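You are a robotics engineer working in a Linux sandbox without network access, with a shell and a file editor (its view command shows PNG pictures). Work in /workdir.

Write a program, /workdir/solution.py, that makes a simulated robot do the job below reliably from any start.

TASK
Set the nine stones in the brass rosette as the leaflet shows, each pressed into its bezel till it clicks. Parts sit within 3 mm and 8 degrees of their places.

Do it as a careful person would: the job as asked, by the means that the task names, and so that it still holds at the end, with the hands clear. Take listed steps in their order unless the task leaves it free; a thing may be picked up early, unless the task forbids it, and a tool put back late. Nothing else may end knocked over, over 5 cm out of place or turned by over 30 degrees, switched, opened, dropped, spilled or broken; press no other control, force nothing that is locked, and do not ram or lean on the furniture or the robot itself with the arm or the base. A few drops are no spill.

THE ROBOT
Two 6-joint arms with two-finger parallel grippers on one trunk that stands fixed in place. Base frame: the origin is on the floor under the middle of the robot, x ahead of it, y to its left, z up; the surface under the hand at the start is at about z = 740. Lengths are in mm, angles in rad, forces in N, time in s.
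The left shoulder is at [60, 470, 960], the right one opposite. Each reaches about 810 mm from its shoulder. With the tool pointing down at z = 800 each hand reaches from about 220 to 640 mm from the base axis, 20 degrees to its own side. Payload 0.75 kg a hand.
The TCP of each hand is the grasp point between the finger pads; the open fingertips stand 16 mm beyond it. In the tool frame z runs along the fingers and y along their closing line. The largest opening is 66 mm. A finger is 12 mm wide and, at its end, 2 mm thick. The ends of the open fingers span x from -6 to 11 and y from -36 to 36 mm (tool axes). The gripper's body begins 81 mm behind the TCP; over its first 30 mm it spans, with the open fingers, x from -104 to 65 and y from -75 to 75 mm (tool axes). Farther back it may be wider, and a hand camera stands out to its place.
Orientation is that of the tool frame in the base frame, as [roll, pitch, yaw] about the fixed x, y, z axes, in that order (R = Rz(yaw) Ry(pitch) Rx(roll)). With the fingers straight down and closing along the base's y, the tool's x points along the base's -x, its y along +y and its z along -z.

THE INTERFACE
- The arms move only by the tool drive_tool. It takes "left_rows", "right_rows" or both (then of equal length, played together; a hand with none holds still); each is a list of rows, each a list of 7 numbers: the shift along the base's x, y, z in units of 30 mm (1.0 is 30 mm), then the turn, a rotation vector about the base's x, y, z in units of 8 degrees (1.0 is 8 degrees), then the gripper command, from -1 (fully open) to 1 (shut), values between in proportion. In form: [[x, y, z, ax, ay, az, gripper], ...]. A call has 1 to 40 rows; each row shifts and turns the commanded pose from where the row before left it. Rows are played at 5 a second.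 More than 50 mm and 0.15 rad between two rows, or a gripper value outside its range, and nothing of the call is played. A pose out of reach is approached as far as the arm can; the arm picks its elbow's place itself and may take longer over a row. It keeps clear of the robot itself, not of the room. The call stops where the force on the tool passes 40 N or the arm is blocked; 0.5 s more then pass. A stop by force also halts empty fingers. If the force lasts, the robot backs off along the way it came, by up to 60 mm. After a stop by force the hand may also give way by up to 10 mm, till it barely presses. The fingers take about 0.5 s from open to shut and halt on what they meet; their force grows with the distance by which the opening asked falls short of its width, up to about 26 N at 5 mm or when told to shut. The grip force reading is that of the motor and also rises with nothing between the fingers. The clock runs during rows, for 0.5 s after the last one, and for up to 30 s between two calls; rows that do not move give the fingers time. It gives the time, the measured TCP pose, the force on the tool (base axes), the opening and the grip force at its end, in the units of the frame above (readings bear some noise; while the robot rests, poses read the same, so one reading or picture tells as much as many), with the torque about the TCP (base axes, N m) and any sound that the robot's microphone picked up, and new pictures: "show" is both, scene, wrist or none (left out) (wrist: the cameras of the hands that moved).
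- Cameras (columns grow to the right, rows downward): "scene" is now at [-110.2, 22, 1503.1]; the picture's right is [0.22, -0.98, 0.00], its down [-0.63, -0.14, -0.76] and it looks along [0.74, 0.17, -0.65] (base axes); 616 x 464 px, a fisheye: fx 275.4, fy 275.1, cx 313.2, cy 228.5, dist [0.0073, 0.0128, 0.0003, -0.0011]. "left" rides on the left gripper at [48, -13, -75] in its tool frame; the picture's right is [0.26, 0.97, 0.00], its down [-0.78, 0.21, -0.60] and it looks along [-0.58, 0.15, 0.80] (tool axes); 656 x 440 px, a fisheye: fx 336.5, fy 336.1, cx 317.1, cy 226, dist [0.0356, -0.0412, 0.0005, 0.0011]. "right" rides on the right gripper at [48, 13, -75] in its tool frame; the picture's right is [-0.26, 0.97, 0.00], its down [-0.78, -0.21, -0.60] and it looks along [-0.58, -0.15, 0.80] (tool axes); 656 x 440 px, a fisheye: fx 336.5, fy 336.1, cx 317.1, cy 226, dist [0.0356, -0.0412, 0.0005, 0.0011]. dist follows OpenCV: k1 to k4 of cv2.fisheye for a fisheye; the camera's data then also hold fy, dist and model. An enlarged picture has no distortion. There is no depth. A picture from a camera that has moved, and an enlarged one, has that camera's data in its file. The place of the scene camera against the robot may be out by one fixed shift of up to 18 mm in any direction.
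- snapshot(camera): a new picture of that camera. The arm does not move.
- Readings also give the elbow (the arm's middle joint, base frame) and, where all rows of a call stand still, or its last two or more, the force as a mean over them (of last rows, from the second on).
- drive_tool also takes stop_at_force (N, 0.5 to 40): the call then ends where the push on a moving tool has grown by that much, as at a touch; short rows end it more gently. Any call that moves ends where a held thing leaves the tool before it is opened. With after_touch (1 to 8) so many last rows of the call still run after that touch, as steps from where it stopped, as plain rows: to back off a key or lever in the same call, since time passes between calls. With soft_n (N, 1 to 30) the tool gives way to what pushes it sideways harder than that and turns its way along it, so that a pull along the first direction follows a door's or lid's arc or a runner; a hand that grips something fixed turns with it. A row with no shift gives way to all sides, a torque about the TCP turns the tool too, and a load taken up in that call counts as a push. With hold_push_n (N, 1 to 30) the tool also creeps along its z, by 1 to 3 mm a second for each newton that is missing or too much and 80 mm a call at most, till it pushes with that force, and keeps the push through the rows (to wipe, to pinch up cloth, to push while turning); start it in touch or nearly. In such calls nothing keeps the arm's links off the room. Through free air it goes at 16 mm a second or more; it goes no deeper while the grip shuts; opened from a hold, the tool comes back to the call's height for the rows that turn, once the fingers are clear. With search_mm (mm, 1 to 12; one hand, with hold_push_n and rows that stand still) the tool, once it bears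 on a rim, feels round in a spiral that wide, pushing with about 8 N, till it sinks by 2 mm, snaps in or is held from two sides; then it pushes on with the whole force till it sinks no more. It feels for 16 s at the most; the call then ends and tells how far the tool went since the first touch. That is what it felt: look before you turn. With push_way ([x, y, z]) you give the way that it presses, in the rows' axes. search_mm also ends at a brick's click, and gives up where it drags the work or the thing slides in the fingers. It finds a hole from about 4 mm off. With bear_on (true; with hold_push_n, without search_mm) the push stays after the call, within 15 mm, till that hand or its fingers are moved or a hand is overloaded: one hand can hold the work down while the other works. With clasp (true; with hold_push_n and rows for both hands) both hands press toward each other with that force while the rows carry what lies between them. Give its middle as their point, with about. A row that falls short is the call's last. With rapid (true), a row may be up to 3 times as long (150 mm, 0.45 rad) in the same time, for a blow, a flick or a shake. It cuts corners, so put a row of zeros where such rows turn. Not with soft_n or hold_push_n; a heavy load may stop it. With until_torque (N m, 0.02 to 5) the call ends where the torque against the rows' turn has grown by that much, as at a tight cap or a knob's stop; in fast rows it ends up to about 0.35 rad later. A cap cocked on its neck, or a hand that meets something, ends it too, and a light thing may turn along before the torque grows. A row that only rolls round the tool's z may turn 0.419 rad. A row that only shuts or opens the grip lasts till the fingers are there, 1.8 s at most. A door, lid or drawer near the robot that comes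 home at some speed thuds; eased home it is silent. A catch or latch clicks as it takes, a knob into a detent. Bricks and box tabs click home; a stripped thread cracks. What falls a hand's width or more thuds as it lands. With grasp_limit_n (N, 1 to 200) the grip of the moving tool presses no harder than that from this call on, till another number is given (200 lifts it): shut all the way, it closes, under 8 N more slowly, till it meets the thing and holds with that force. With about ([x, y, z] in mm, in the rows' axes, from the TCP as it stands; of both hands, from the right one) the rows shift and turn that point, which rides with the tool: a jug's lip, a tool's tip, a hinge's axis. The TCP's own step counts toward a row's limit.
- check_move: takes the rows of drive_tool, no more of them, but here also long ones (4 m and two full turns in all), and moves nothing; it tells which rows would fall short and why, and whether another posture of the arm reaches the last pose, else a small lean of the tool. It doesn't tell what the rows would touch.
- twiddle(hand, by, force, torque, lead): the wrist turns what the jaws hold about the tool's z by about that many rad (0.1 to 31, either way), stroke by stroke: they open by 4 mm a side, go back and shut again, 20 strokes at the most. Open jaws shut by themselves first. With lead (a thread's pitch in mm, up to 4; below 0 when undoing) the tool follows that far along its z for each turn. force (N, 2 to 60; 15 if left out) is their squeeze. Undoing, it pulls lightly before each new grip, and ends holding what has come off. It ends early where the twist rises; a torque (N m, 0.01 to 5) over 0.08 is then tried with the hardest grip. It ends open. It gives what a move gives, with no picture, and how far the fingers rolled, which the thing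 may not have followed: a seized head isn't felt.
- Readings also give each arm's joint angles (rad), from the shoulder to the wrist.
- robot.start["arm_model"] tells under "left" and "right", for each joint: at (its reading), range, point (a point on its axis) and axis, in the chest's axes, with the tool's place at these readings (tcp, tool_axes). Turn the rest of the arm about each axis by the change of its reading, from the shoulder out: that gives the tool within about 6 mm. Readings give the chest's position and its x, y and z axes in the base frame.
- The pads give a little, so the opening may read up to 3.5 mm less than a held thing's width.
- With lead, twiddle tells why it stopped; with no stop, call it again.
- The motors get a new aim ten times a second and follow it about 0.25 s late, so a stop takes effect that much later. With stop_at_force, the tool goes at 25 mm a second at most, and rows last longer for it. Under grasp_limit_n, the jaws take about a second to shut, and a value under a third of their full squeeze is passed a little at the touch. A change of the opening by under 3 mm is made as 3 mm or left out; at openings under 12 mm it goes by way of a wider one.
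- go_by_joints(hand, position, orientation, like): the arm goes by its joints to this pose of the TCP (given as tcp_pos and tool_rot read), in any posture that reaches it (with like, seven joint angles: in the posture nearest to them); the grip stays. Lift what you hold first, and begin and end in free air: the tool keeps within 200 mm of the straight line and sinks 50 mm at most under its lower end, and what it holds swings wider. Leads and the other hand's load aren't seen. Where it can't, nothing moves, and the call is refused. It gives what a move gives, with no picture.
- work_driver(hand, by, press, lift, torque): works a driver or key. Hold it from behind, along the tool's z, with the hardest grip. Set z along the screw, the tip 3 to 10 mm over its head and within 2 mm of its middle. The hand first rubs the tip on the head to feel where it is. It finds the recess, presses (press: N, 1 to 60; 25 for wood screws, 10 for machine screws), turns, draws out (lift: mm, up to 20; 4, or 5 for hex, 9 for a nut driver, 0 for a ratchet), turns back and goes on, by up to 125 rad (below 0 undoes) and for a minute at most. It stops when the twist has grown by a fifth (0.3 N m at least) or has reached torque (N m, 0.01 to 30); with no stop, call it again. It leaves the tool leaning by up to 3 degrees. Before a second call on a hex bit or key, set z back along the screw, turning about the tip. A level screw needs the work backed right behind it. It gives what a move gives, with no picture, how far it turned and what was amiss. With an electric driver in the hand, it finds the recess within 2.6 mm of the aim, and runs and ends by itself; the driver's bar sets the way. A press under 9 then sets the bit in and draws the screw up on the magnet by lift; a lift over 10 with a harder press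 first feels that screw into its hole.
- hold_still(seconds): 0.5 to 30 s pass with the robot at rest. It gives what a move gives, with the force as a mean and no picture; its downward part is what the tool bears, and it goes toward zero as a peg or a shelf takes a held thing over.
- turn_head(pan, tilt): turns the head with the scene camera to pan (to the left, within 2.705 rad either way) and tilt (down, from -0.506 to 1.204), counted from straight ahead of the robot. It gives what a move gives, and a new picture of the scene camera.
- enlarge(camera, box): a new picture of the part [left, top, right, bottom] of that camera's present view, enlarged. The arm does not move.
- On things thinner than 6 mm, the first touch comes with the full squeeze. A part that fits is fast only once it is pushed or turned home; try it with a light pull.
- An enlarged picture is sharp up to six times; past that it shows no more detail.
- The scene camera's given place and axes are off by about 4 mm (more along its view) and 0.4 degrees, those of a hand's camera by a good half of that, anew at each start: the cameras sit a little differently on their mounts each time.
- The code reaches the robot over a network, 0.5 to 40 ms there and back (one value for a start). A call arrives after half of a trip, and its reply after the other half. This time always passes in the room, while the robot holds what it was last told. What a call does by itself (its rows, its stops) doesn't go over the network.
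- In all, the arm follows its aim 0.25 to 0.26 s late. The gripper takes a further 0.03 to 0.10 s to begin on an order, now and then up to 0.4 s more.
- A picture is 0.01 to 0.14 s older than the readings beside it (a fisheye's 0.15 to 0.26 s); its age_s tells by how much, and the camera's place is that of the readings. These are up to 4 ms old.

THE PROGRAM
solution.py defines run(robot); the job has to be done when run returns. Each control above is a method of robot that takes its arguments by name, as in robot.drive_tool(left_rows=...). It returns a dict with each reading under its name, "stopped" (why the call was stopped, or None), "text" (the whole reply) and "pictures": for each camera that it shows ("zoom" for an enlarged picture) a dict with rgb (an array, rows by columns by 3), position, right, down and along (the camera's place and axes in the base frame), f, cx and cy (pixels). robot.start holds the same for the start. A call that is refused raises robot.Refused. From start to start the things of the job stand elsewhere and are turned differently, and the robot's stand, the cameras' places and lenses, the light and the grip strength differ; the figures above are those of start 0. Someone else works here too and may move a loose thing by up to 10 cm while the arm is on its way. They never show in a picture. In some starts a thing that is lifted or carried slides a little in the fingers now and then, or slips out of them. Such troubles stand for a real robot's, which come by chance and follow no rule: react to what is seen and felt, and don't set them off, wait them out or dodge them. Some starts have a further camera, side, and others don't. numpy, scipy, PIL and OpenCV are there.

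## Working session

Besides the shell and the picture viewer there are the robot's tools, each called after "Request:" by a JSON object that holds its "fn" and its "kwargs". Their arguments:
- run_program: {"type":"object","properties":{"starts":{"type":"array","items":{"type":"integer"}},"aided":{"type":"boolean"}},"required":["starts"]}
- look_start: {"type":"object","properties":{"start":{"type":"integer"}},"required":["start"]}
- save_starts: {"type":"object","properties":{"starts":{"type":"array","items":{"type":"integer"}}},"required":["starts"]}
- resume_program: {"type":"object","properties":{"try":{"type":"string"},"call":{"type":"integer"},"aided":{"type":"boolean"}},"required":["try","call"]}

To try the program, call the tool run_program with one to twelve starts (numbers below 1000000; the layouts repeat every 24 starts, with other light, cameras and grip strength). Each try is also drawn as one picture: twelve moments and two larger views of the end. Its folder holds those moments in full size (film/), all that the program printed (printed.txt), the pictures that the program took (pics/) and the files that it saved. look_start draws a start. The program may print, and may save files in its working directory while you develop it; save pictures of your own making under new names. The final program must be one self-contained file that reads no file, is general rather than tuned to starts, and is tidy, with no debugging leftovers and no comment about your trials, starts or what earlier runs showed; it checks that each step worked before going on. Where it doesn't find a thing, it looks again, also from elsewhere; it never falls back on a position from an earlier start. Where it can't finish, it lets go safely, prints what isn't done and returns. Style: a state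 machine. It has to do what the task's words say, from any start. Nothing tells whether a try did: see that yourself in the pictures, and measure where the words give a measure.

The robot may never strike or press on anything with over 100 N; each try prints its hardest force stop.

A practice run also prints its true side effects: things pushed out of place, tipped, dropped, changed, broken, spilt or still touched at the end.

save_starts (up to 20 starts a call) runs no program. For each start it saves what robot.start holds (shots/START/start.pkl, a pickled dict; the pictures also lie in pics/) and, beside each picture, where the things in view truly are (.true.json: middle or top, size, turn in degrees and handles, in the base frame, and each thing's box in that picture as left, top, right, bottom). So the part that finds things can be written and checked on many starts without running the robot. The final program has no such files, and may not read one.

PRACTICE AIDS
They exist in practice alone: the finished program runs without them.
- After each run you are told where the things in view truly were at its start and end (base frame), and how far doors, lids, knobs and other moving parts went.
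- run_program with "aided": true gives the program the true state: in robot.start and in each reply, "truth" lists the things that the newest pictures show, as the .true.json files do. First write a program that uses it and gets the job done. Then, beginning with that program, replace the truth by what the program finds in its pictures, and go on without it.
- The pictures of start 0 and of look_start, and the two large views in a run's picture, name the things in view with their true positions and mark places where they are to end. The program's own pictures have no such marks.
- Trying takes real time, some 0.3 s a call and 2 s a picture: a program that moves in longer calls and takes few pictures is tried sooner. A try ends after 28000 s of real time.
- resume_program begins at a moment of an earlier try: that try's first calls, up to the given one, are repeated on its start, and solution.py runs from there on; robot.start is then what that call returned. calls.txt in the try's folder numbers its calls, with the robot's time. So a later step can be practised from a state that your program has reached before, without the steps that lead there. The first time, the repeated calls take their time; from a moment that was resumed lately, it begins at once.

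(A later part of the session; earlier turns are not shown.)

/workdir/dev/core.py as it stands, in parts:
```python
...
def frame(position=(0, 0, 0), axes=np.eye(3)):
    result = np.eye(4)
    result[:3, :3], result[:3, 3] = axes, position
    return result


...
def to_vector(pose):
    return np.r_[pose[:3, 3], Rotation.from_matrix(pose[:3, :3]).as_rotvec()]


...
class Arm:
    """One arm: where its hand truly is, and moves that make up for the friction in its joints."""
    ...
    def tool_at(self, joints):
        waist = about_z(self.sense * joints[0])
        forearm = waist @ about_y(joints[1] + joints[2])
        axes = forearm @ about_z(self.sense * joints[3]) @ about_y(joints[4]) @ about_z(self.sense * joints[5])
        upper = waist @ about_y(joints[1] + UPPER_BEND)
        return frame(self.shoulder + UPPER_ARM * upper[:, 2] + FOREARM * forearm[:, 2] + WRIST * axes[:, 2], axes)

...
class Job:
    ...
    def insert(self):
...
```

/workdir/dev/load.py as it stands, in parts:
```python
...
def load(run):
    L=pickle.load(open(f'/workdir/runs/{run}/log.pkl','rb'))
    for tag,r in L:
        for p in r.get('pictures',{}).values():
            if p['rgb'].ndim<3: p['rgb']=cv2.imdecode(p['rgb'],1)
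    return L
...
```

```bash
cd /workdir; cat dev/p4.py dev/p5.py; cat dev/hook.py
```

```text
# ---------------------------------------------------------------- the table, seen from the head

def upright(pose):
    return frame(pose[:3, 3], about_z(yaw_of(pose)))


def apart(first, second):
    """Distance along the table, and turn, between two frames."""
    return length(first[:2, 3] - second[:2, 3]), abs(wrap(yaw_of(first) - yaw_of(second)))


class Scene:
    """The scene camera, held still, and where each thing was last seen."""

    def __init__(self, robot):
        self.robot = robot
        self.lens = robot.turn_head(pan=0.0, tilt=0.87)["pictures"]["scene"]
        self.camera = camera_of(self.lens)
        self.rosette = None
        self.leaflet = None
        self.loose = {}     # the pose of each stone that isn't set yet
        self.filled = []    # the stones that have clicked in

    def stones(self):
        return {**self.loose, **{stone: self.rosette @ stone.seat for stone in self.filled}}

    def on_rosette(self, spots):
        return length(spots[..., :2] - self.rosette[:2, 3]) < ROSETTE_RADIUS + 2

    def before_leaflet(self):
        behind = apply(invert(self.leaflet), AREA)
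        return (behind[..., 0] < 0) | (abs(behind[..., 1]) > LEAFLET_WIDTH / 2 + 100)

    def look(self, points):
        """An enlarged view that holds these points."""
        local = apply(invert(self.camera), np.reshape(points, (-1, 3)))
        off = length(local[:, :2]) + 1e-9
        pixels = self.lens["f"] * local[:, :2] * (np.arctan2(off, local[:, 2]) / off)[:, None]
        half = max(np.ptp(pixels, axis=0).max() / 2, 52)
        middle = (pixels.min(0) + pixels.max(0)) / 2 + [self.lens["cx"], self.lens["cy"]]
        middle = np.clip(middle, half, np.array(self.lens["rgb"].shape[1::-1]) - half)
        box = [int(edge) for edge in (*(middle - half), *(middle + half))]
        return View(self.robot.enlarge(camera="scene", box=box)["pictures"]["zoom"], self.camera)

    def survey(self):
        """Brings the places of the rosette and of the stones on the table up to date."""
        overview = self.look(AREA[[0, 0, -1, -1], [0, -1, 0, -1]])
        self.find_rosette(overview)
        overview.camera = self.camera
        if self.leaflet is None:
            self.leaflet = find_leaflet(overview, self.rosette[:2, 3] + [200, 0])
        allowed = self.before_leaflet() & ~self.on_rosette(AREA)
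        spots = {stone: find_blobs(overview, stone, allowed) for stone in STONES if stone not in self.filled}
        self.loose = {stone: pose for stone, pose in self.loose.items()
                      if any(length(spot - pose[:2, 3]) < 11 for spot in spots.get(stone, ()))}
        for stone in spots:
            if stone not in self.loose:
                self.find_stone(stone, spots[stone])

    def find_rosette(self, overview):
        if self.rosette is not None:
            fit = fit_rosette(overview, self.rosette, FLAT, 5, self.filled)
            distance, turn = apart(fit.pose, self.rosette)
            if fit.share > 0.5 and distance < 1 and turn < 0.7 * DEG:
                return
        guess = search_rosette(overview, on_table((480, 0)), 350, np.pi / 8)
        view = self.look(guess[:3, 3])
        first = self.rosette is None
        guess = search_rosette(view, guess, 16, 6 * DEG, (-20, -10, 0, 10, 20) if first else (0,))
        spread = (20, 20, 20, 0.01, 0.01, 0.1) if first else FLAT
        fit = max((fit_rosette(view, guess @ turned(k * np.pi / 4), spread, 4, self.filled) for k in range(8)),
                  key=lambda fit: fit.share)
        dbg('scene rosette', fit.share, to_vector(fit.pose) * MD)  #dbg
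        if fit.share < 0.5:
            raise Setback("the rosette isn't to be seen")
        self.rosette = on_table(fit.pose[:2, 3], yaw_of(fit.pose))
        if first:   # the rosette lies flat on the table, which corrects the camera's height and tilt
            self.camera = self.rosette @ invert(fit.pose) @ self.camera

    def follow_rosette(self, shift):
        """Finds the rosette again after a hand has dragged it by about this shift."""
        guess = on_table(self.rosette[:3, 3] + shift, yaw_of(self.rosette))
        view = self.look(guess[:3, 3])
        fit = fit_rosette(view, guess, FLAT, 6, self.filled)
        dbg('follow', fit.share, fit.count, to_vector(invert(guess) @ fit.pose) * MD, fit.pose[:2, 3], yaw_of(fit.pose) / DEG)  #dbg
        keep('rosette', view, guess=guess, pose=fit.pose, share=fit.share, filled=len(self.filled), solids=[], sight=FAR)  #dbg
        if fit.share < 0.35:
            raise Setback("the rosette doesn't follow the hand")
        self.rosette = on_table(fit.pose[:2, 3], yaw_of(fit.pose))

    def is_free(self, spot):
        return all(length(spot - pose[:2, 3]) > stone.radius for stone, pose in self.stones().items())

    def find_stone(self, stone, spots):
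        for spot in filter(self.is_free, spots):
            guess = on_table(spot)
            view = self.look(guess[:3, 3])
            fit = search_stone(view, stone, guess, 12, (20, 20, 0.3, 0.01, 0.01, 1))
            dbg('scene', stone.name, fit.share, to_vector(fit.pose) * MD)  #dbg
            keep('scene stone', view, stone=stone.name, guess=guess, pose=fit.pose, share=fit.share)  #dbg
            if fit.share > 0.65:
                self.loose[stone] = on_table(fit.pose[:2, 3], yaw_of(fit.pose))
                return

    def note(self, stone, pose):
        """Takes down a stone's place.  On the rosette it is put so high that a grip on it clears the rims."""
        floor = RIM_TOP + 1.5 - GRIP_HEIGHT if self.on_rosette(pose[:2, 3]) else 0
        self.loose[stone] = raised(on_table(pose[:2, 3], yaw_of(pose)), floor)

    def find_stray(self, stone, view):
        """Searches a hand's view for a stone, which may also lie on the rosette; True if it is found."""
        allowed = self.before_leaflet()
        for other, pose in self.stones().items():
            allowed &= length(AREA[..., :2] - pose[:2, 3]) > other.radius + 3
        fits = []
        for spot in ((self.rosette @ stone.seat)[:2, 3], *find_blobs(view, stone, allowed)):
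            guess, spread = (raised(on_table(spot), 7), ASKEW) if self.on_rosette(spot) else (on_table(spot), STANDING)
            if within(view, view.pixels(guess, [UP])).all():
                fits.append(search_stone(view, stone, guess, 15, spread))
                dbg('stray', stone.name, fits[-1].share, fits[-1].count, to_vector(fits[-1].pose) * MD)  #dbg
                keep('stray', view, stone=stone.name, guess=guess, pose=fits[-1].pose, share=fits[-1].share)  #dbg
        fits = [fit for fit in fits if fit.share > 0.55 and self.is_free(fit.pose[:2, 3])]
        if fits:
            self.note(stone, max(fits, key=lambda fit: fit.share).pose)
        return bool(fits)

# ---------------------------------------------------------------- planning

LEANS = np.array([0, 8, 14, 20, 25, 30, 35, 40, 44, 48, 52]) * DEG
WORK_REACH = 495.0      # of the rosette's middle from the working arm's shoulder
PICK_REACH = 545.0      # of a stone that is laid ready for that arm
DECK_EDGE = 180.0       # the robot's own deck ends at this x
HOVER = 45.0            # of the fingertips over a grip, for a look at it
CARRY = 29.0            # of a carried stone over the table
SPOTS = np.stack(np.meshgrid(np.arange(270, 641.0, 15), np.arange(-390, 391.0, 15)), -1).reshape(-1, 2)
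LOOKOUTS = np.array([(x, y) for y in (0, 160, 320) for x in (300, 450, 600)], float)    # on an arm's own side


def leaning(lean):
    """From an upright grip to the hand's frame, with the fingers pointing forward by `lean`."""
    return frame([3 * np.sin(lean), 0, 0], about_y(-lean))


def is_clear(arm, scene, hand, opening):
    """Whether the hand stays off the leaflet, which leans back, and off the robot's deck."""
    body = apply(invert(scene.leaflet) @ hand, HAND_BODY)
    if np.any((body[:, 0] > 0.4 * body[:, 2] - 10) & (abs(body[:, 1]) < LEAFLET_WIDTH / 2 + 80)):
        return False
    fingers = apply(hand, np.r_[finger(opening, -1, 55), finger(opening, 1, 55)])
    return fingers[:, 0].min() - arm.errors[9] > DECK_EDGE


def crowding(scene, stone, hand, opening):
    """By how much the open fingers come too near to other stones."""
    ends = apply(hand, np.r_[finger(opening, -1, 13), finger(opening, 1, 13)])[:, :2]
    gaps = [length(ends - pose[:2, 3]).min() - other.radius
            for other, pose in scene.stones().items() if other is not stone]
    return max(0.0, 5 - min(gaps, default=5))


def open_for(grip):
    return min(grip.width + 16, FULL_OPENING)


@dataclass
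class Grasp:
    cost: float
    grip: Grip
    hand: np.ndarray


def plan_grasp(arm, scene, stone, lean, most_risk, extra=lambda hand: 0.0):
    """The cheapest way for this arm to take a stone at this lean, or None."""
    options = []
    for grip in (grip for grip in stone.grips if grip.risk < most_risk):
        hand = scene.loose[stone] @ grip.place @ leaning(lean)
        margin = min(arm.margin(hand), arm.margin(raised(hand, HOVER)) + 0.03)
        if margin > 0 and is_clear(arm, scene, hand, open_for(grip)):
            cost = (2 * grip.risk + 3 * max(0.0, 0.07 - margin) + 0.02 * abs(arm.joints_for(hand)[5])
                    + 0.2 * crowding(scene, stone, hand, open_for(grip)) + extra(hand))
            options.append(Grasp(cost, grip, hand))
    return min(options, key=lambda grasp: grasp.cost, default=None)


def seat_turn(arm, rosette, stone, held):
    """The turn, among those in which the stone fits its bezel, that suits the arm best, and its cost."""
    def cost(turn):
        hand = rosette @ stone.seat @ turned(turn) @ invert(held)
        return 0.03 * abs(arm.joints_for(hand)[5]) + (10 if arm.margin(hand) < 0.02 else 0)

    return min((cost(turn), turn) for turn in np.arange(stone.symmetry) * 2 * np.pi / stone.symmetry)


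def plan_setting(arm, scene, stone):
    """A grasp from straight above with which the stone can also be put into its bezel, or None."""
    grasp = plan_grasp(arm, scene, stone, 0.0, 0.16,
                       lambda hand: seat_turn(arm, scene.rosette, stone, invert(hand) @ scene.loose[stone])[0])
    return grasp if grasp and grasp.cost < 5 else None


def track_gap(rosette, goal, spots):
    """How far these spots stay from the rosette, loop and all, as it slides straight to the goal."""
    loop = rosette[:2, 0] * 106
    return np.minimum(off_segment(spots, rosette[:2, 3], goal) - ROSETTE_RADIUS,
                      off_segment(spots, rosette[:2, 3] + loop, goal + loop) - 12)


def in_the_way(scene, goal):
    return [stone for stone, pose in scene.loose.items()
            if 0 < track_gap(scene.rosette, scene.rosette[:2, 3], pose[:2, 3])
            and track_gap(scene.rosette, goal, pose[:2, 3]) < stone.radius + 6]


def plan_workplace(arms, scene):
    """The arm that is to set the stones, and the spot where the rosette is to lie meanwhile."""
    options = []
    for arm in arms:
        passes = sum(arm.distance(pose[:2, 3]) > PICK_REACH + 30 for pose in scene.loose.values())
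        for spot in [scene.rosette[:2, 3], *SPOTS]:
            if spot[0] > 345 and abs(spot[1]) < 330 and 380 < arm.distance(spot) <= WORK_REACH:
                slide = length(spot - scene.rosette[:2, 3])
                options.append((slide + 40 * len(in_the_way(scene, spot)) + 25 * passes, arm, spot))
    return min(options, key=lambda option: option[0])[1:]


def set_down_pose(arm, hand, held, spot):
    """The hand's pose that stands the held stone on this spot; a leaning hand faces away from its shoulder."""
    stone = hand @ held
    heading = arm.bearing(stone[:2, 3]) if tilt_of(hand) < 4 * DEG else yaw_of(hand)
    return on_table(spot, yaw_of(stone) + arm.bearing(spot) - heading) @ invert(held)


def plan_shift(arms, worker, scene, stone, workplace):
    """How to bring a stone off the rosette's track and toward the worker, as (arm, grasp, spot), or None."""
    pose = scene.loose[stone]
    others = [other[:2, 3] for name, other in scene.loose.items() if name is not stone]
    room = np.min([length(SPOTS - other) for other in others] + [np.full(len(SPOTS), 100.0)], 0)
    gap = track_gap(scene.rosette, workplace, SPOTS)
    costs = (0.02 * np.maximum(worker.distance(SPOTS) - PICK_REACH, 0) + 0.002 * length(SPOTS - pose[:2, 3])
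             + 0.01 * np.maximum(75 - room, 0) + 0.01 * np.maximum(55 - gap, 0))
    order = [k for k in costs.argsort() if room[k] > 52 and gap[k] > 36 and length(SPOTS[k] - pose[:2, 3]) > 25]
    options = []
    for arm in arms:
        for lean in LEANS:
            grasp = plan_grasp(arm, scene, stone, lean, 1.0)
            if grasp is None:
                continue
            for k in order:
                if arm.distance(SPOTS[k]) < 600 + 180 * lean:
                    end = set_down_pose(arm, grasp.hand, invert(grasp.hand) @ pose, SPOTS[k])
                    if arm.margin(end) > 0.03 and is_clear(arm, scene, end, open_for(grasp.grip)):
                        options.append((grasp.cost + costs[k] + 0.5 * lean, arm, grasp, SPOTS[k]))
                        break
    return min(options, key=lambda option: option[0])[1:] if options else None


def plan_slide(arm, scene, goal):
    """A grip on the rosette's middle, and the farthest pose toward the goal that it can be slid to with it.

    The fingers take two flats of the sixteen-sided middle bezel, so that the rosette keeps its turn.
    """
    start = scene.rosette
    turn = wrap(yaw_of(goal) - yaw_of(start))
    grips = [frame([0, 0, PLATE_TOP + 0.8 + 5 * np.sin(lean)], about_z(flat)) @ leaning(lean)
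             for lean in LEANS for flat in (np.arange(16) + 0.5) * np.pi / 8]
    for share in (1, 0.8, 0.6, 0.4, 0.2):
        end = on_table(start[:2, 3] + share * (goal[:2, 3] - start[:2, 3]), yaw_of(start) + share * turn)
        options = []
        for grip in grips:
            margin = min(arm.margin(raised(pose @ grip, height)) for pose in (start, end) for height in (0, HOVER))
            if margin > 0 and all(is_clear(arm, scene, pose @ grip, 56) for pose in (start, end)):
                wrist = np.max([abs(arm.joints_for(pose @ grip)[[3, 5]]) for pose in (start, end)], 0)
                options.append((tilt_of(grip) + 8 * max(0.0, 0.08 - margin) + wrist @ [0.2, 0.02], grip))
        if options:
            return min(options, key=lambda option: option[0])[1], end
    raise Setback("the rosette is out of the %s arm's reach" % arm.side)


def plan_views(arm, scene, spot, count, distances=(90, 130, 190)):
    """Poses, as unlike each other as may be, from which the hand's camera sees a spot on the table."""
    options = []
    for heading in arm.bearing(spot) + np.array([0, -35, 35, -70, 70]) * DEG:
        for lean in np.array([0, 15, 30]) * DEG:
            for distance in distances:
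                axes = about_z(heading) @ about_y(-lean)
                back = axes @ (np.array([44.5, 0, -91]) + (distance + 90) * about_y(-0.38)[:, 2])
                hand = frame(with_z(spot, TABLE) + back, axes)
                if hand[2, 3] > TABLE + 65 and arm.margin(hand) > 0.1 and is_clear(arm, scene, hand, FULL_OPENING):
                    options.append(hand)
    chosen = options[:1]
    while 0 < len(chosen) < min(count, len(options)):
        taken = np.array([arm.joints_for(hand) for hand in chosen])
        chosen.append(max(options, key=lambda hand: length((arm.joints_for(hand) - taken) * [3, 2, 1, 1, 1, 1]).min()))
    return chosen

import pickle, time, traceback
np.set_printoptions(precision=2, suppress=True, linewidth=200)
MD = np.array([1, 1, 1, 1 / DEG, 1 / DEG, 1 / DEG])
LOG, TRACE, KEEP, NCALL = [], [], [], [0]
OUT = []
def dbg(*a, level=1):
    OUT.append('%d %s' % (NCALL[0], ' '.join('%.2f' % v if isinstance(v, float) else str(v) for v in a)))
def trace(arm):
    TRACE.append(dict(call=NCALL[0], side=arm.side, aim=arm.aim.copy(), q=arm.joints.copy(), goal=getattr(arm, 'goal', None), heading=arm.heading.copy(), force=arm.force, width=arm.width, opening=arm.opening, errors=arm.errors.copy()))
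def keep(kind, view, **kw):
    KEEP.append(dict(kind=kind, call=getattr(view, 'call', NCALL[0]), camera=view.camera.copy(), **kw))
class Rec:
    def __init__(s, robot): s._r = robot; s.start = robot.start; s.Refused = robot.Refused; LOG.append(('start', {}, s._strip(robot.start)))
    def _strip(s, r): return {k: ({c: {a: b for a, b in p.items() if a != 'rgb'} for c, p in v.items()} if k == 'pictures' else v) for k, v in r.items()}
    def __getattr__(s, name):
        def f(**kw):
            r = getattr(s._r, name)(**kw); NCALL[0] += 1; LOG.append((name, kw, s._strip(r)))
            extra = [l for l in r.get('text', '').split('\n') if l and not l.startswith(('clock', 'left_', 'right_', 'chest', 'head', 'left joints', 'right joints', 'truth'))]
            if extra and name != 'enlarge': dbg('TEXT', str(extra)[:300])
            return r
        return f
_main = globals().get('run')
def run(robot):
    t0 = time.process_time()
    try: (globals().get('experiment') or _main)(Rec(robot))
    except Exception: print(traceback.format_exc()[-900:]); dbg(traceback.format_exc())
    finally:
        dbg('cpu', time.process_time() - t0)
        pickle.dump(dict(log=LOG, trace=TRACE, keep=KEEP), open('log.pkl', 'wb')); open('dbg.txt', 'w').write('\n'.join(OUT) + '\n')
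```

```bash
cd /workdir; for d in runs/017_start7 runs/017_start31 runs/017_start28; do echo == $d; grep -E "shift|slide|slid|follow|SETBACK|at grip|gripped|worker" $d/dbg.txt | cut -c1-200; done
```

```text
== runs/017_start7
15 worker left [405. 120.] [698.43  62.06]
15 shift left 44.00 [630. 105.]
23 SETBACK a pose is out of the left arm's reach
26 shift left 44.00 [615. 105.]
49 at grip [ 0.06 -0.78 -0.22] [ 1.3 -0.9  0.5]
50 gripped 19.40 of 22.62 [ 2.8  -1.85  4.16]
70 shift left 0.00 [375. 270.]
82 at grip [-0.31  0.17  0.38] [ 0.9 -0.7  1.9]
83 gripped 16.70 of 18.00 [ 1.39 -0.93  7.41]
100 slide left lean 14.00 [496.43  38.06] [405. 120.]
111 at grip [ 0.86 -0.74 -0.2 ] [-1.1  0.6  1.3]
112 gripped 43.30 [-0.62  0.82  1.63]
113 slid [-2.13  1.68  0.37] [ 8.57 -8.06 -3.42] 43.30
114 follow 0.95 711 [ 0.92 -0.86 -0.04  0.    0.    0.28] [476.02  56.54] 0.16
115 slid [-1.89  0.64  0.4 ] [ 7.57 -6.8  -4.29] 42.90
116 follow 0.94 697 [ 0.36 -1.68 -0.03 -0.    0.   -0.06] [452.66  76.89] 0.11
117 slid [-1.49 -0.09  0.4 ] [ 6.65 -5.75 -5.06] 42.90
118 follow 0.94 695 [ 0.78 -0.61 -0.07 -0.    0.    0.05] [429.67  98.14] 0.16
119 slid [-1.46 -0.    0.67] [ 6.27 -5.27 -6.05] 43.30
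120 follow 0.95 735 [ 0.25 -1.   -0.01  0.    0.   -0.58] [407.69 116.72] -0.43
121 slid [-1.77  0.78  0.56] [ 4.42 -4.09 -6.03] 42.90
122 follow 0.95 738 [-0.37  0.1  -0.01  0.    0.    0.09] [405.21 119.  ] -0.33
123 slid [-1.76  1.48  0.46] [ 4.77 -4.84 -5.96] 42.90
124 follow 0.95 740 [ 0.26  0.1  -0.05  0.    0.   -0.02] [405.27 119.3 ] -0.36
130 slide left lean 14.00 [405.27 119.3 ] [496.43  38.06]
144 at grip [ 0.31  0.41 -0.51] [-1.5  0.6  4.1]
145 gripped 43.30 [-1.41  0.59  7.49]
146 slid [ 2.3  -1.73  0.15] [-8.49  7.67  9.09] 43.30
147 follow 0.93 732 [-2.37  2.97 -0.08  0.    0.   -0.27] [424.14 103.06] -0.63
148 slid [ 2.53 -1.23  0.18] [-8.97  7.29  8.59] 43.30
149 follow 0.96 771 [-1.57  2.63 -0.06 -0.    0.   -0.16] [445.79  84.15] -0.79
    job.slide(); job.survey()
  File "solution.py", line 1325, in slide
== runs/017_start31
14 worker left [420. 135.] [716.88  69.06]
14 shift left 44.00 [ 420. -105.]
41 at grip [ 3.72 -2.19 -0.44] [-0.8  0.1  5.9]
42 gripped 18.90 of 22.02 [-3.42  1.36  5.99]
64 shift left 0.00 [390. 285.]
76 at grip [-0.56 -0.75 -0.09] [-0.5  0.2  2.4]
77 gripped 16.60 of 18.00 [0.41 0.09 3.3 ]
94 slide left lean 14.00 [514.88  45.06] [420. 135.]
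106 at grip [ 0.12  0.7  -0.23] [ 0.5 -1.   1.7]
107 gripped 43.20 [-3.04  3.56  5.  ]
108 slid [-0.22 -0.48  0.32] [ 8.62 -7.73  0.16] 43.20
109 follow 0.96 682 [ 0.6  -1.77  0.05 -0.   -0.    0.32] [492.84  65.44] 0.31
110 slid [-0.56  0.46  0.49] [ 7.79 -6.56 -0.11] 43.20
111 follow 0.95 688 [ 1.32 -0.86 -0.01  0.    0.   -0.13] [471.71  85.41] 0.18
112 slid [-1.92  2.12  0.4 ] [ 6.82 -6.47 -0.26] 43.00
113 follow 0.94 683 [ 0.83 -1.33 -0.01  0.    0.   -0.11] [451.17 104.23] 0.07
114 slid [-2.67  3.03  0.71] [ 6.34 -5.71 -0.25] 43.00
115 follow 0.95 721 [ 0.89 -1.28 -0.02  0.    0.   -0.03] [430.39 124.17] 0.04
116 slid [-0.85  1.93  0.82] [ 6.22 -5.71 -0.12] 43.00
117 follow 0.96 728 [ 0.5  -0.58 -0.01  0.    0.    0.06] [419.72 134.43] 0.09
123 slide left lean 14.00 [419.72 134.43] [514.88  45.06]
135 at grip [-0.06  0.01 -0.29] [0.1 0.5 2.3]
136 gripped 43.20 [-0.36  0.94  2.68]
137 slid [ 4.02 -0.72  0.02] [-7.89  7.77  7.34] 43.00
138 follow 0.96 722 [-2.95  4.34  0.01  0.   -0.    0.7 ] [435.7  117.93] 0.79
    job.slide(); job.survey()
  File "solution.py", line 1325, in slide
== runs/017_start28
15 worker right [ 435. -150.] [748.16 -27.33]
15 shift right 20.00 [ 585. -330.]
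37 at grip [1.17 1.67 1.86] [-3.4 -1.6  1.8]
38 gripped 20.80 of 22.00 [3.77 2.17 5.25]
55 shift right 0.00 [ 285. -165.]
68 at grip [-0.23  0.21  0.71] [ 0.5 -0.6  1. ]
69 gripped 18.90 of 20.16 [0.9  0.71 7.02]
86 slide right lean 25.00 [571.61 -18.51] [ 435. -150.]
96 at grip [-0.18 -0.4  -0.31] [2.8 4.7 7. ]
97 gripped 43.20 [-0.12 -0.12  3.77]
98 slid [-1.5  -2.34 -0.3 ] [ 8.98  9.12 -3.13] 43.20
99 follow 0.82 689 [ 1.52  0.67  0.02  0.   -0.    0.96] [551.95 -37.36] 0.56
100 slid [-1.46 -3.43 -0.21] [ 7.79  7.67 -4.07] 43.20
101 follow 0.81 688 [ 0.63  0.45  0.04  0.   -0.   -0.79] [529.84 -57.66] -0.23
102 slid [-2.79 -5.2  -0.51] [ 7.2   7.29 -4.  ] 43.20
103 follow 0.84 696 [0.96 0.92 0.01 0.   0.   0.23] [509.56 -76.94] 0.00
104 slid [-2.8  -4.56 -0.5 ] [ 5.52  6.05 -4.94] 43.20
105 follow 0.87 706 [ 0.45  0.39  0.05  0.   -0.   -0.61] [487.53 -99.23] -0.61
106 slid [-5.16 -5.12 -0.79] [ 5.64  6.16 -5.37] 43.20
107 follow 0.88 708 [ 0.37  0.33  0.08  0.   -0.   -0.02] [ 467.61 -120.24] -0.62
108 slid [-5.78 -4.25 -0.77] [ 4.99  5.55 -6.09] 43.20
109 follow 0.86 710 [ 0.58  0.79  0.04  0.   -0.    0.11] [ 445.55 -141.57] -0.52
110 slid [-7.06 -4.27 -0.8 ] [ 5.04  5.32 -6.11] 43.20
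111 follow 0.86 705 [ 0.17 -0.17  0.07 -0.   -0.   -0.02] [ 437.49 -149.3 ] -0.54
112 slid [-7.8  -3.39 -0.71] [ 5.19  4.83 -5.75] 43.20
113 follow 0.86 708 [-0.19 -0.2   0.08 -0.   -0.   -0.07] [ 435.8  -151.01] -0.61
120 slide right lean 25.00 [ 436.63 -150.37] [571.61 -18.51]
135 at grip [-0.34  0.9  -0.43] [-1.3 -1.   4.2]
136 gripped 43.20 [-1.09 -1.19  8.1 ]
137 slid [2.16 1.9  0.16] [-5.94 -6.4   5.68] 43.20
138 follow 0.89 721 [ 0.24 -0.56  0.07 -0.   -0.   -0.09] [ 457.24 -130.82] -0.59
139 slid [3.11 2.2  0.19] [-6.63 -6.82  6.16] 43.20
140 follow 0.87 710 [ 0.38 -0.24  0.06  0.   -0.    0.26] [ 479.13 -109.3 ] -0.33
141 slid [1.19 1.43 0.34] [-7.22 -7.74  6.99] 43.20
142 follow 0.82 713 [-4.42 -2.88  0.07  0.   -0.    0.18] [499.09 -89.31] -0.16
143 slid [0.92 1.64 0.4 ] [-8.52 -8.21  7.71] 43.20
144 follow 0.84 728 [-2.5  -1.7  -0.   -0.    0.    0.69] [519.4  -69.21] 0.53
    job.slide(); job.survey()
  File "solution.py", line 1325, in slide
```

```bash
cd /workdir; cat > dev/t17.py <<'E'
import sys,pickle,glob; sys.path.insert(0,'dev')
from core import *
class R: pass
for run in ['017_start7','017_start31','017_start28']:
    d=pickle.load(open(f'runs/{run}/log.pkl','rb'))
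    r=R(); r.start=d['log'][0][2]
    arms={s:Arm(r,s) for s in ('left','right')}
    X=[];Y=[]
    print(run)
    for t in d['trace']:
        a=arms[t['side']]; rep=d['log'][t['call']][2]
        q=t['q']; T=a.tool_at(q)
        J=np.array([to_vector(frame(a.tool_at(q+1e-4*e)[:3,3]-T[:3,3],a.tool_at(q+1e-4*e)[:3,:3]@T[:3,:3].T))/1e-4 for e in np.eye(6)])
        w=np.r_[t['force']/1000,rep[t['side']+'_moment']]
        tau=J@w
        X.append(t['aim']-q);Y.append(tau)
        if 42<t['width']<44: print(t['call'],'lead',(t['aim']-q)*1000,'tau',tau,'F',t['force'],'M',rep[t['side']+'_moment'],'grip',rep[t['side']+'_grip_force'],'z',T[2,3])
    X=np.array(X);Y=np.array(Y)
    for j in range(6): print(j,np.polyfit(X[:,j],Y[:,j],1),np.percentile(Y[:,j],[10,50,90]))
E
python3 dev/t17.py
```

```text
017_start7
112 lead [ 3.02 -8.4  -4.62  0.27 -2.25 -1.64] tau [-0.16 -0.75 -0.18 -0.32  0.19 -0.01] F [-0.62  0.82  1.63] M [0.29, -0.18, 0.06] grip 28.1 z 761.4000000000001
113 lead [  2.92 -41.23   6.59   0.21  -0.13  -5.23] tau [-0.03 -0.21 -2.65  0.05 -2.04 -0.01] F [ 8.57 -8.06 -3.42] M [0.05, 0.09, -0.02] grip 27.9 z 761.2
115 lead [  3.83 -39.28   2.9    0.77  -0.98  -3.76] tau [-0.19  0.44 -2.27 -0.01 -1.74  0.01] F [ 7.57 -6.8  -4.29] M [0.05, 0.04, 0.01] grip 27.8 z 761.3999999999999
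117 lead [  3.75 -37.52  -0.5    3.29  -0.6   -7.81] tau [-0.26  1.   -1.83 -0.01 -1.42  0.02] F [ 6.65 -5.75 -5.06] M [0.05, 0.06, 0.02] grip 27.5 z 761.5999999999998
119 lead [  3.76 -39.33   2.43   3.92  -4.36  -2.21] tau [-0.3   1.52 -1.51 -0.06 -1.22  0.01] F [ 6.27 -5.27 -6.05] M [0.13, 0.06, 0.02] grip 28.1 z 761.4999999999998
121 lead [  0.14 -39.08   1.3   -0.19   1.03   2.38] tau [-0.08  1.61 -0.99 -0.08 -1.1  -0.02] F [ 4.42 -4.09 -6.03] M [-0.03, -0.22, 0.02] grip 27.6 z 761.5999999999999
123 lead [ -0.78 -40.07   3.75  -0.26  -0.54   2.49] tau [ 0.09  1.66 -1.07 -0.   -1.   -0.01] F [ 4.77 -4.84 -5.96] M [0.08, 0.01, 0.0] grip 27.7 z 761.7000000000002
125 lead [ -1.23 -34.66  -5.11   0.76   0.89  -1.6 ] tau [ 0.23  0.73 -0.41  0.01 -0.32 -0.01] F [ 1.83 -2.41 -2.36] M [0.16, 0.06, 0.0] grip 27.5 z 761.5999999999999
145 lead [-0.65 -5.83 -0.98  8.14  1.74 -7.97] tau [ 0.25 -3.27 -1.23  0.03  0.16  0.01] F [-1.41  0.59  7.49] M [0.23, 0.06, 0.03] grip 27.9 z 761.8
146 lead [ -4.26  -4.07 -14.07   5.25  -5.47   1.38] tau [ 0.31 -2.27  2.02  0.18  2.16 -0.04] F [-8.49  7.67  9.09] M [-0.01, 0.38, -0.11] grip 27.2 z 761.5999999999999
148 lead [ -4.2   -3.52 -15.91   0.35  -2.24  11.11] tau [ 0.64 -2.31  1.73  0.23  2.15 -0.05] F [-8.97  7.29  8.59] M [0.03, 0.28, -0.09] grip 28.2 z 761.4
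0 [-8.12  0.01] [-0.28 -0.    0.25]
1 [-54.77  -1.17] [-1.59  0.41  1.29]
2 [-110.91   -0.9 ] [-1.67 -0.56  1.66]
3 [ 1.93 -0.01] [-0.07 -0.01  0.07]
4 [-12.19  -0.12] [-1.09 -0.2   1.42]
5 [-0.6 -0. ] [-0.05 -0.    0.04]
017_start31
107 lead [ -0.44   1.85 -29.06   6.64   2.47  -2.36] tau [-0.27 -2.17 -0.3  -0.02  0.71 -0.01] F [-3.04  3.56  5.  ] M [-0.03, 0.06, -0.03] grip 30.9 z 761.3000000000001
108 lead [ -2.71 -24.95 -15.91   4.66  -0.21  -7.25] tau [-0.22 -2.33 -3.76 -0.04 -2.2   0.01] F [ 8.62 -7.73  0.16] M [0.11, -0.01, 0.03] grip 31.1 z 761.2999999999998
110 lead [ -3.54 -27.74 -11.01   5.54  -1.97  -9.77] tau [-0.36 -1.94 -3.55 -0.01 -1.96  0.02] F [ 7.79 -6.56 -0.11] M [0.02, 0.01, 0.02] grip 31.2 z 761.4000000000001
112 lead [ -4.37 -31.43  -3.92   5.93  -2.03 -10.02] tau [-0.08 -1.67 -3.41  0.07 -1.77  0.06] F [ 6.82 -6.47 -0.26] M [0.08, 0.0, 0.07] grip 30.9 z 761.6999999999999
114 lead [ -4.39 -34.82   1.71   5.08  -5.37  -8.94] tau [-0.16 -1.47 -3.21  0.11 -1.56  0.05] F [ 6.34 -5.71 -0.25] M [0.03, 0.1, 0.04] grip 31.0 z 761.5999999999999
116 lead [ -6.08 -30.57  -6.98   8.46  -2.74 -18.76] tau [-0.07 -1.53 -3.29  0.08 -1.55  0.01] F [ 6.22 -5.71 -0.12] M [0.04, 0.08, 0.0] grip 31.1 z 761.5999999999999
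118 lead [ -3.6  -23.43 -17.7    4.33   1.88  -4.79] tau [ 0.04 -0.95 -1.98 -0.01 -0.97 -0.02] F [ 3.52 -3.45 -0.07] M [0.06, -0.07, 0.0] grip 30.9 z 761.6999999999999
136 lead [-2.   -1.64 -4.08  0.03 -3.52  1.75] tau [-0.24 -1.39 -0.59 -0.04 -0.2   0.01] F [-0.36  0.94  2.68] M [-0.14, -0.21, 0.03] grip 31.0 z 761.5999999999999
137 lead [ -2.71   2.46 -22.17   1.47  -5.91 -10.56] tau [-0.14 -1.52  2.31 -0.08  1.96  0.05] F [-7.89  7.77  7.34] M [0.14, 0.01, 0.07] grip 30.9 z 761.5000000000001
0 [-2.   -0.01] [-0.25 -0.06  0.39]
1 [-31.34  -0.79] [-1.73 -0.08  1.18]
2 [-44.1   -0.79] [-3.23 -0.34  1.7 ]
3 [ 0.95 -0.  ] [-0.06 -0.01  0.1 ]
4 [17.05 -0.03] [-1.55 -0.15  1.36]
5 [-0.22  0.02] [-0.03  0.02  0.06]
017_start28
97 lead [ -2.59   4.91 -41.04   1.25  17.27   0.18] tau [ 0.06 -2.64 -1.5   0.02 -0.41 -0.01] F [-0.12 -0.12  3.77] M [0.15, -0.02, 0.06] grip 32.8 z 763.0000000000001
98 lead [ -3.12 -34.4  -12.14  -0.59  -0.99   4.17] tau [ 0.34 -0.32 -2.52 -0.   -1.89  0.02] F [ 8.98  9.12 -3.13] M [-0.14, 0.09, -0.05] grip 33.2 z 763.2000000000003
100 lead [ -1.71 -33.2  -14.99  -1.71   1.73  -0.52] tau [ 0.21  0.46 -2.12 -0.01 -1.54 -0.  ] F [ 7.79  7.67 -4.07] M [-0.06, 0.08, 0.0] grip 32.8 z 763.0
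102 lead [ -2.77 -36.    -8.53  -1.36   0.28   6.39] tau [ 0.23  0.39 -2.28 -0.08 -1.46 -0.  ] F [ 7.2   7.29 -4.  ] M [-0.11, -0.04, -0.05] grip 33.1 z 763.2000000000003
104 lead [ -6.02 -33.74 -12.16  -2.25  -0.44   1.5 ] tau [ 0.4   1.22 -1.47 -0.09 -0.99 -0.06] F [ 5.52  6.05 -4.94] M [-0.15, -0.04, 0.0] grip 33.6 z 763.1
106 lead [ -4.65 -36.11  -6.28  -1.24  -2.18   1.95] tau [ 0.37  1.3  -1.6   0.02 -0.98  0.02] F [ 5.64  6.16 -5.37] M [-0.07, 0.07, -0.03] grip 32.9 z 763.2999999999995
108 lead [  1.49 -34.72  -7.85 -13.6   -2.93  16.96] tau [ 0.4   1.66 -1.26 -0.05 -0.76 -0.05] F [ 4.99  5.55 -6.09] M [-0.11, 0.03, 0.02] grip 33.1 z 763.1999999999999
110 lead [  4.25 -35.61  -6.36 -23.5   -0.52  27.09] tau [ 0.22  1.61 -1.3  -0.   -0.73  0.02] F [ 5.04  5.32 -6.11] M [-0.09, 0.03, -0.05] grip 33.4 z 763.1999999999999
112 lead [  6.44 -35.72  -6.59 -22.07  -0.4   24.61] tau [-0.    1.52 -1.26  0.02 -0.66  0.05] F [ 5.19  4.83 -5.75] M [-0.07, 0.12, -0.05] grip 33.3 z 763.1000000000001
114 lead [  1.78 -21.4  -27.66 -34.18  -3.93  36.26] tau [-0.07  4.55  3.8   0.12  1.25 -0.01] F [-2.99 -2.99 -7.83] M [0.08, -0.03, 0.03] grip 33.2 z 764.6999999999998
136 lead [-2.97 -2.6  -2.05 -0.02 -5.62 -3.4 ] tau [-0.28 -3.47 -1.37 -0.25 -0.   -0.07] F [-1.09 -1.19  8.1 ] M [-0.52, -0.24, -0.2] grip 32.6 z 763.2
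137 lead [ -0.54   2.71 -22.51   7.15  -3.95 -15.92] tau [-0.42 -1.3   1.76 -0.01  1.07  0.01] F [-5.94 -6.4   5.68] M [0.02, -0.08, -0.02] grip 33.3 z 763.1
139 lead [ -1.53   6.54 -32.68  12.02   7.17 -18.69] tau [-0.26 -1.62  1.64 -0.03  1.09 -0.04] F [-6.63 -6.82  6.16] M [0.08, -0.08, 0.06] grip 33.3 z 763.1000000000001
141 lead [  0.3    2.   -23.64   5.01   3.21  -7.31] tau [-0.47 -1.99  1.55 -0.11  1.34 -0.06] F [-7.22 -7.74  6.99] M [-0.05, -0.05, 0.03] grip 32.4 z 763.0000000000001
143 lead [  1.85   2.67 -25.06  -1.21   4.69   3.9 ] tau [-0.22 -2.38  1.37 -0.11  1.53 -0.04] F [-8.52 -8.21  7.71] M [-0.12, -0.08, -0.03] grip 32.6 z 763.0
0 [-6.93 -0.01] [-0.35  0.02  0.32]
1 [-59.81  -1.07] [-2.22  0.39  1.56]
2 [-34.45  -0.4 ] [-1.7   0.25  1.68]
3 [-2.42 -0.03] [-0.1  -0.01  0.05]
4 [0.8  0.02] [-1.04 -0.05  1.31]
5 [ 0.74 -0.01] [-0.06 -0.01  0.04]
```

```bash
cd /workdir; for d in runs/016_start3 runs/016_start28 runs/016_start29 runs/015_start1; do echo == $d; grep -E "^[0-9]+ (slide|slid|scene rosette|SETBACK)" $d/dbg.txt | cut -c1-160 | tail -14; done; grep -n "def slide" -A32 dev_bak015/p6.py
```

```text
== runs/016_start3
917 SETBACK the right arm was stopped: stopped in row 6 (right hand): the held thing left the tool; the commanded pose is now the measured one
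923 scene rosette 0.98 [545.61 -22.96 740.08  -0.    -0.     1.47]
923 slide right lean 30.00 [545.61 -22.96] [563.15 -12.75]
938 slid [ 3.44 -1.79  0.02] [-9.68 -8.42  4.99] 43.10
939 slid [ 2.56 -2.28 -0.08] [-9.69 -8.15  4.77] 43.10
940 slid [ 2.   -2.26 -0.07] [-9.03 -6.74  4.95] 43.10
946 scene rosette 0.98 [560.33 -11.44 740.1   -0.    -0.     1.05]
946 slide right lean 30.00 [560.33 -11.44] [563.15 -12.75]
959 slid [ 5.27 -2.24  0.18] [-9.13 -7.41  5.18] 43.10
960 slid [ 2.92 -3.75  0.1 ] [-8.72 -6.43  5.39] 43.10
961 slid [ 2.65 -3.78  0.22] [2.79 6.19 1.33] 43.10
962 slid [ 2.71 -3.69  0.22] [1.24 6.39 1.73] 43.10
963 slid [ 2.83 -3.54  0.05] [0.47 5.48 0.96] 43.10
969 scene rosette 0.98 [562.95 -11.57 740.09  -0.    -0.     1.32]
== runs/016_start28
886 slide right lean 30.00 [506.89 -75.9 ] [571.61 -18.52]
903 slid [5.16 3.17 0.47] [-8.28 -8.21  9.95] 43.20
904 slid [2.29 0.99 0.33] [-9.56 -9.   10.87] 43.20
905 SETBACK the right arm was stopped: stopped in row 5 (right hand): the held thing left the tool; the commanded pose is now the measured one
911 scene rosette 0.98 [547.91 -37.8  740.04   0.    -0.     1.38]
911 slide right lean 30.00 [547.91 -37.8 ] [571.61 -18.52]
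924 slid [ 2.91  1.1  -0.04] [-9.53 -9.25  5.72] 43.20
925 slid [ 0.54 -0.51  0.06] [-9.85 -8.87  5.11] 43.20
931 scene rosette 0.97 [567.63 -19.88 740.07   0.    -0.     0.24]
931 slide right lean 30.00 [567.63 -19.88] [571.61 -18.52]
947 slid [ 3.46  0.48 -0.26] [-9.76 -8.75  5.58] 43.20
948 slid [ 2.45 -0.53 -0.25] [-10.24  -9.16   5.2 ] 43.20
949 slid [ 0.25 -2.39 -0.26] [-8.08 -6.6   5.41] 43.20
955 scene rosette 0.98 [574.07 -15.33 740.03  -0.    -0.     0.24]
== runs/016_start29
844 scene rosette 0.98 [506.42  41.02 740.01  -0.    -0.     1.92]
844 slide left lean 14.00 [506.42  41.02] [501.31  31.03]
858 slid [ -6.3  -12.44  -0.09] [-8.84 10.26  8.25] 43.20
859 slid [-7.07 -9.57  0.03] [-7.42 11.56  7.89] 43.20
860 slid [-7.44 -2.61 -0.13] [0.05 5.52 5.9 ] 43.20
860 SETBACK the rosette doesn't follow the hand
866 scene rosette 0.97 [506.13  30.22 740.04  -0.    -0.     1.57]
866 slide left lean 14.00 [506.13  30.22] [501.31  31.03]
881 slid [-5.18 -0.56 -0.12] [10.01 -8.2   2.38] 43.20
882 slid [-3.17 -2.04 -0.12] [ 8.7  -7.17  2.57] 43.20
883 slid [-2.98 -2.2  -0.09] [ 8.97 -6.32  2.64] 43.20
884 slid [-1.73 -3.3   0.02] [10.17 -7.28  3.06] 43.20
885 slid [-1.2  -3.67  0.15] [-0.66  3.84  9.94] 43.20
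891 scene rosette 0.97 [499.07  34.17 740.04   0.    -0.     0.7 ]
== runs/015_start1
1010 slid [ 1.8  -0.32  0.07] [-9.4   9.18  9.08] 43.80
1011 slid [ 1.75  0.81 -0.21] [-9.89  8.66  7.65] 43.20
1012 SETBACK the left arm was stopped: stopped in row 6 (left hand): the held thing left the tool; the commanded pose is now the measured one
1018 scene rosette 0.98 [480.88  48.81 740.08   0.    -0.    -0.77]
1018 slide left lean 8.00 [507.2   27.83]
1044 slid [ 2.87  0.03 -0.11] [-10.02   8.94   4.17] 43.80
1045 slid [ 1.76  0.67 -0.09] [-8.14  6.97  2.36] 43.80
1050 scene rosette 0.97 [503.11  28.58 740.1    0.    -0.    -0.27]
1050 slide left lean 8.00 [507.2   27.83]
1079 slid [2.73 0.28 0.48] [-11.25  10.63  16.32] 43.80
1080 slid [2.63 0.28 0.18] [-6.8   5.6   7.01] 43.80
1084 slide left lean 8.00 [507.2   27.83]
1103 slid [2.73 0.51 0.36] [-10.5    9.94  10.35] 43.80
1104 slid [2.63 0.61 0.36] [-11.26  10.3   10.27] 43.80
102:    def slide(self):
103-        arm, scene = self.worker, self.scene
104-        self.calibrate(arm)
105-        grip, end = plan_slide(arm, scene, self.goal)
106-        dbg('slide', arm.side, 'lean', tilt_of(grip) / DEG, end[:2, 3])  #dbg
107-        arm.opening = 58.0
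108-        self.rosette = scene.rosette
109-        for height, sight in ((HOVER, FAR), (24, NEAR)):
110-            arm.move(arm.over(self.rosette @ grip, height))
111-            self.see_rosette(arm, arm.look(), sight)
112-        arm.approach(self.rosette @ grip)
113-        dbg('at grip', arm.miss(self.rosette @ grip), arm.force)  #dbg
114-        arm.set_opening(0)
115-        dbg('gripped', arm.width, arm.force)  #dbg
116-        if not 40 < arm.width < 47:
117-            raise Setback("the fingers missed the rosette's middle bezel")
118-        self.see_rosette(arm, arm.look(), CLOSE)
119-        start = arm.hand
120-        goal = end @ invert(on_table(self.rosette[:2, 3], yaw_of(self.rosette))) @ start
121-        count = int(length(arm.miss(goal)) / 35) + 1
122-        lag = np.zeros(3)
123-        for share in (*np.arange(1, count + 1) / count, 1):
124-            part = frame(start[:3, 3] + share * (goal[:3, 3] - start[:3, 3]), goal[:3, :3])
125-            arm.move(frame(part[:3, 3] + lag, part[:3, :3]), step=12, free=False)
126-            dbg('slid', arm.miss(part), arm.force, arm.width)  #dbg
127-            lag += 0.7 * arm.miss(part) * [1, 1, 0]
128-            if arm.width < 40 or length(lag) > 20:
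129-                raise Setback("the rosette doesn't follow the hand")
130-        arm.set_opening(56)
131-        return State.SURVEY
132-
133-    def shift(self):
134-        stone, scene = self.stone, self.scene
```

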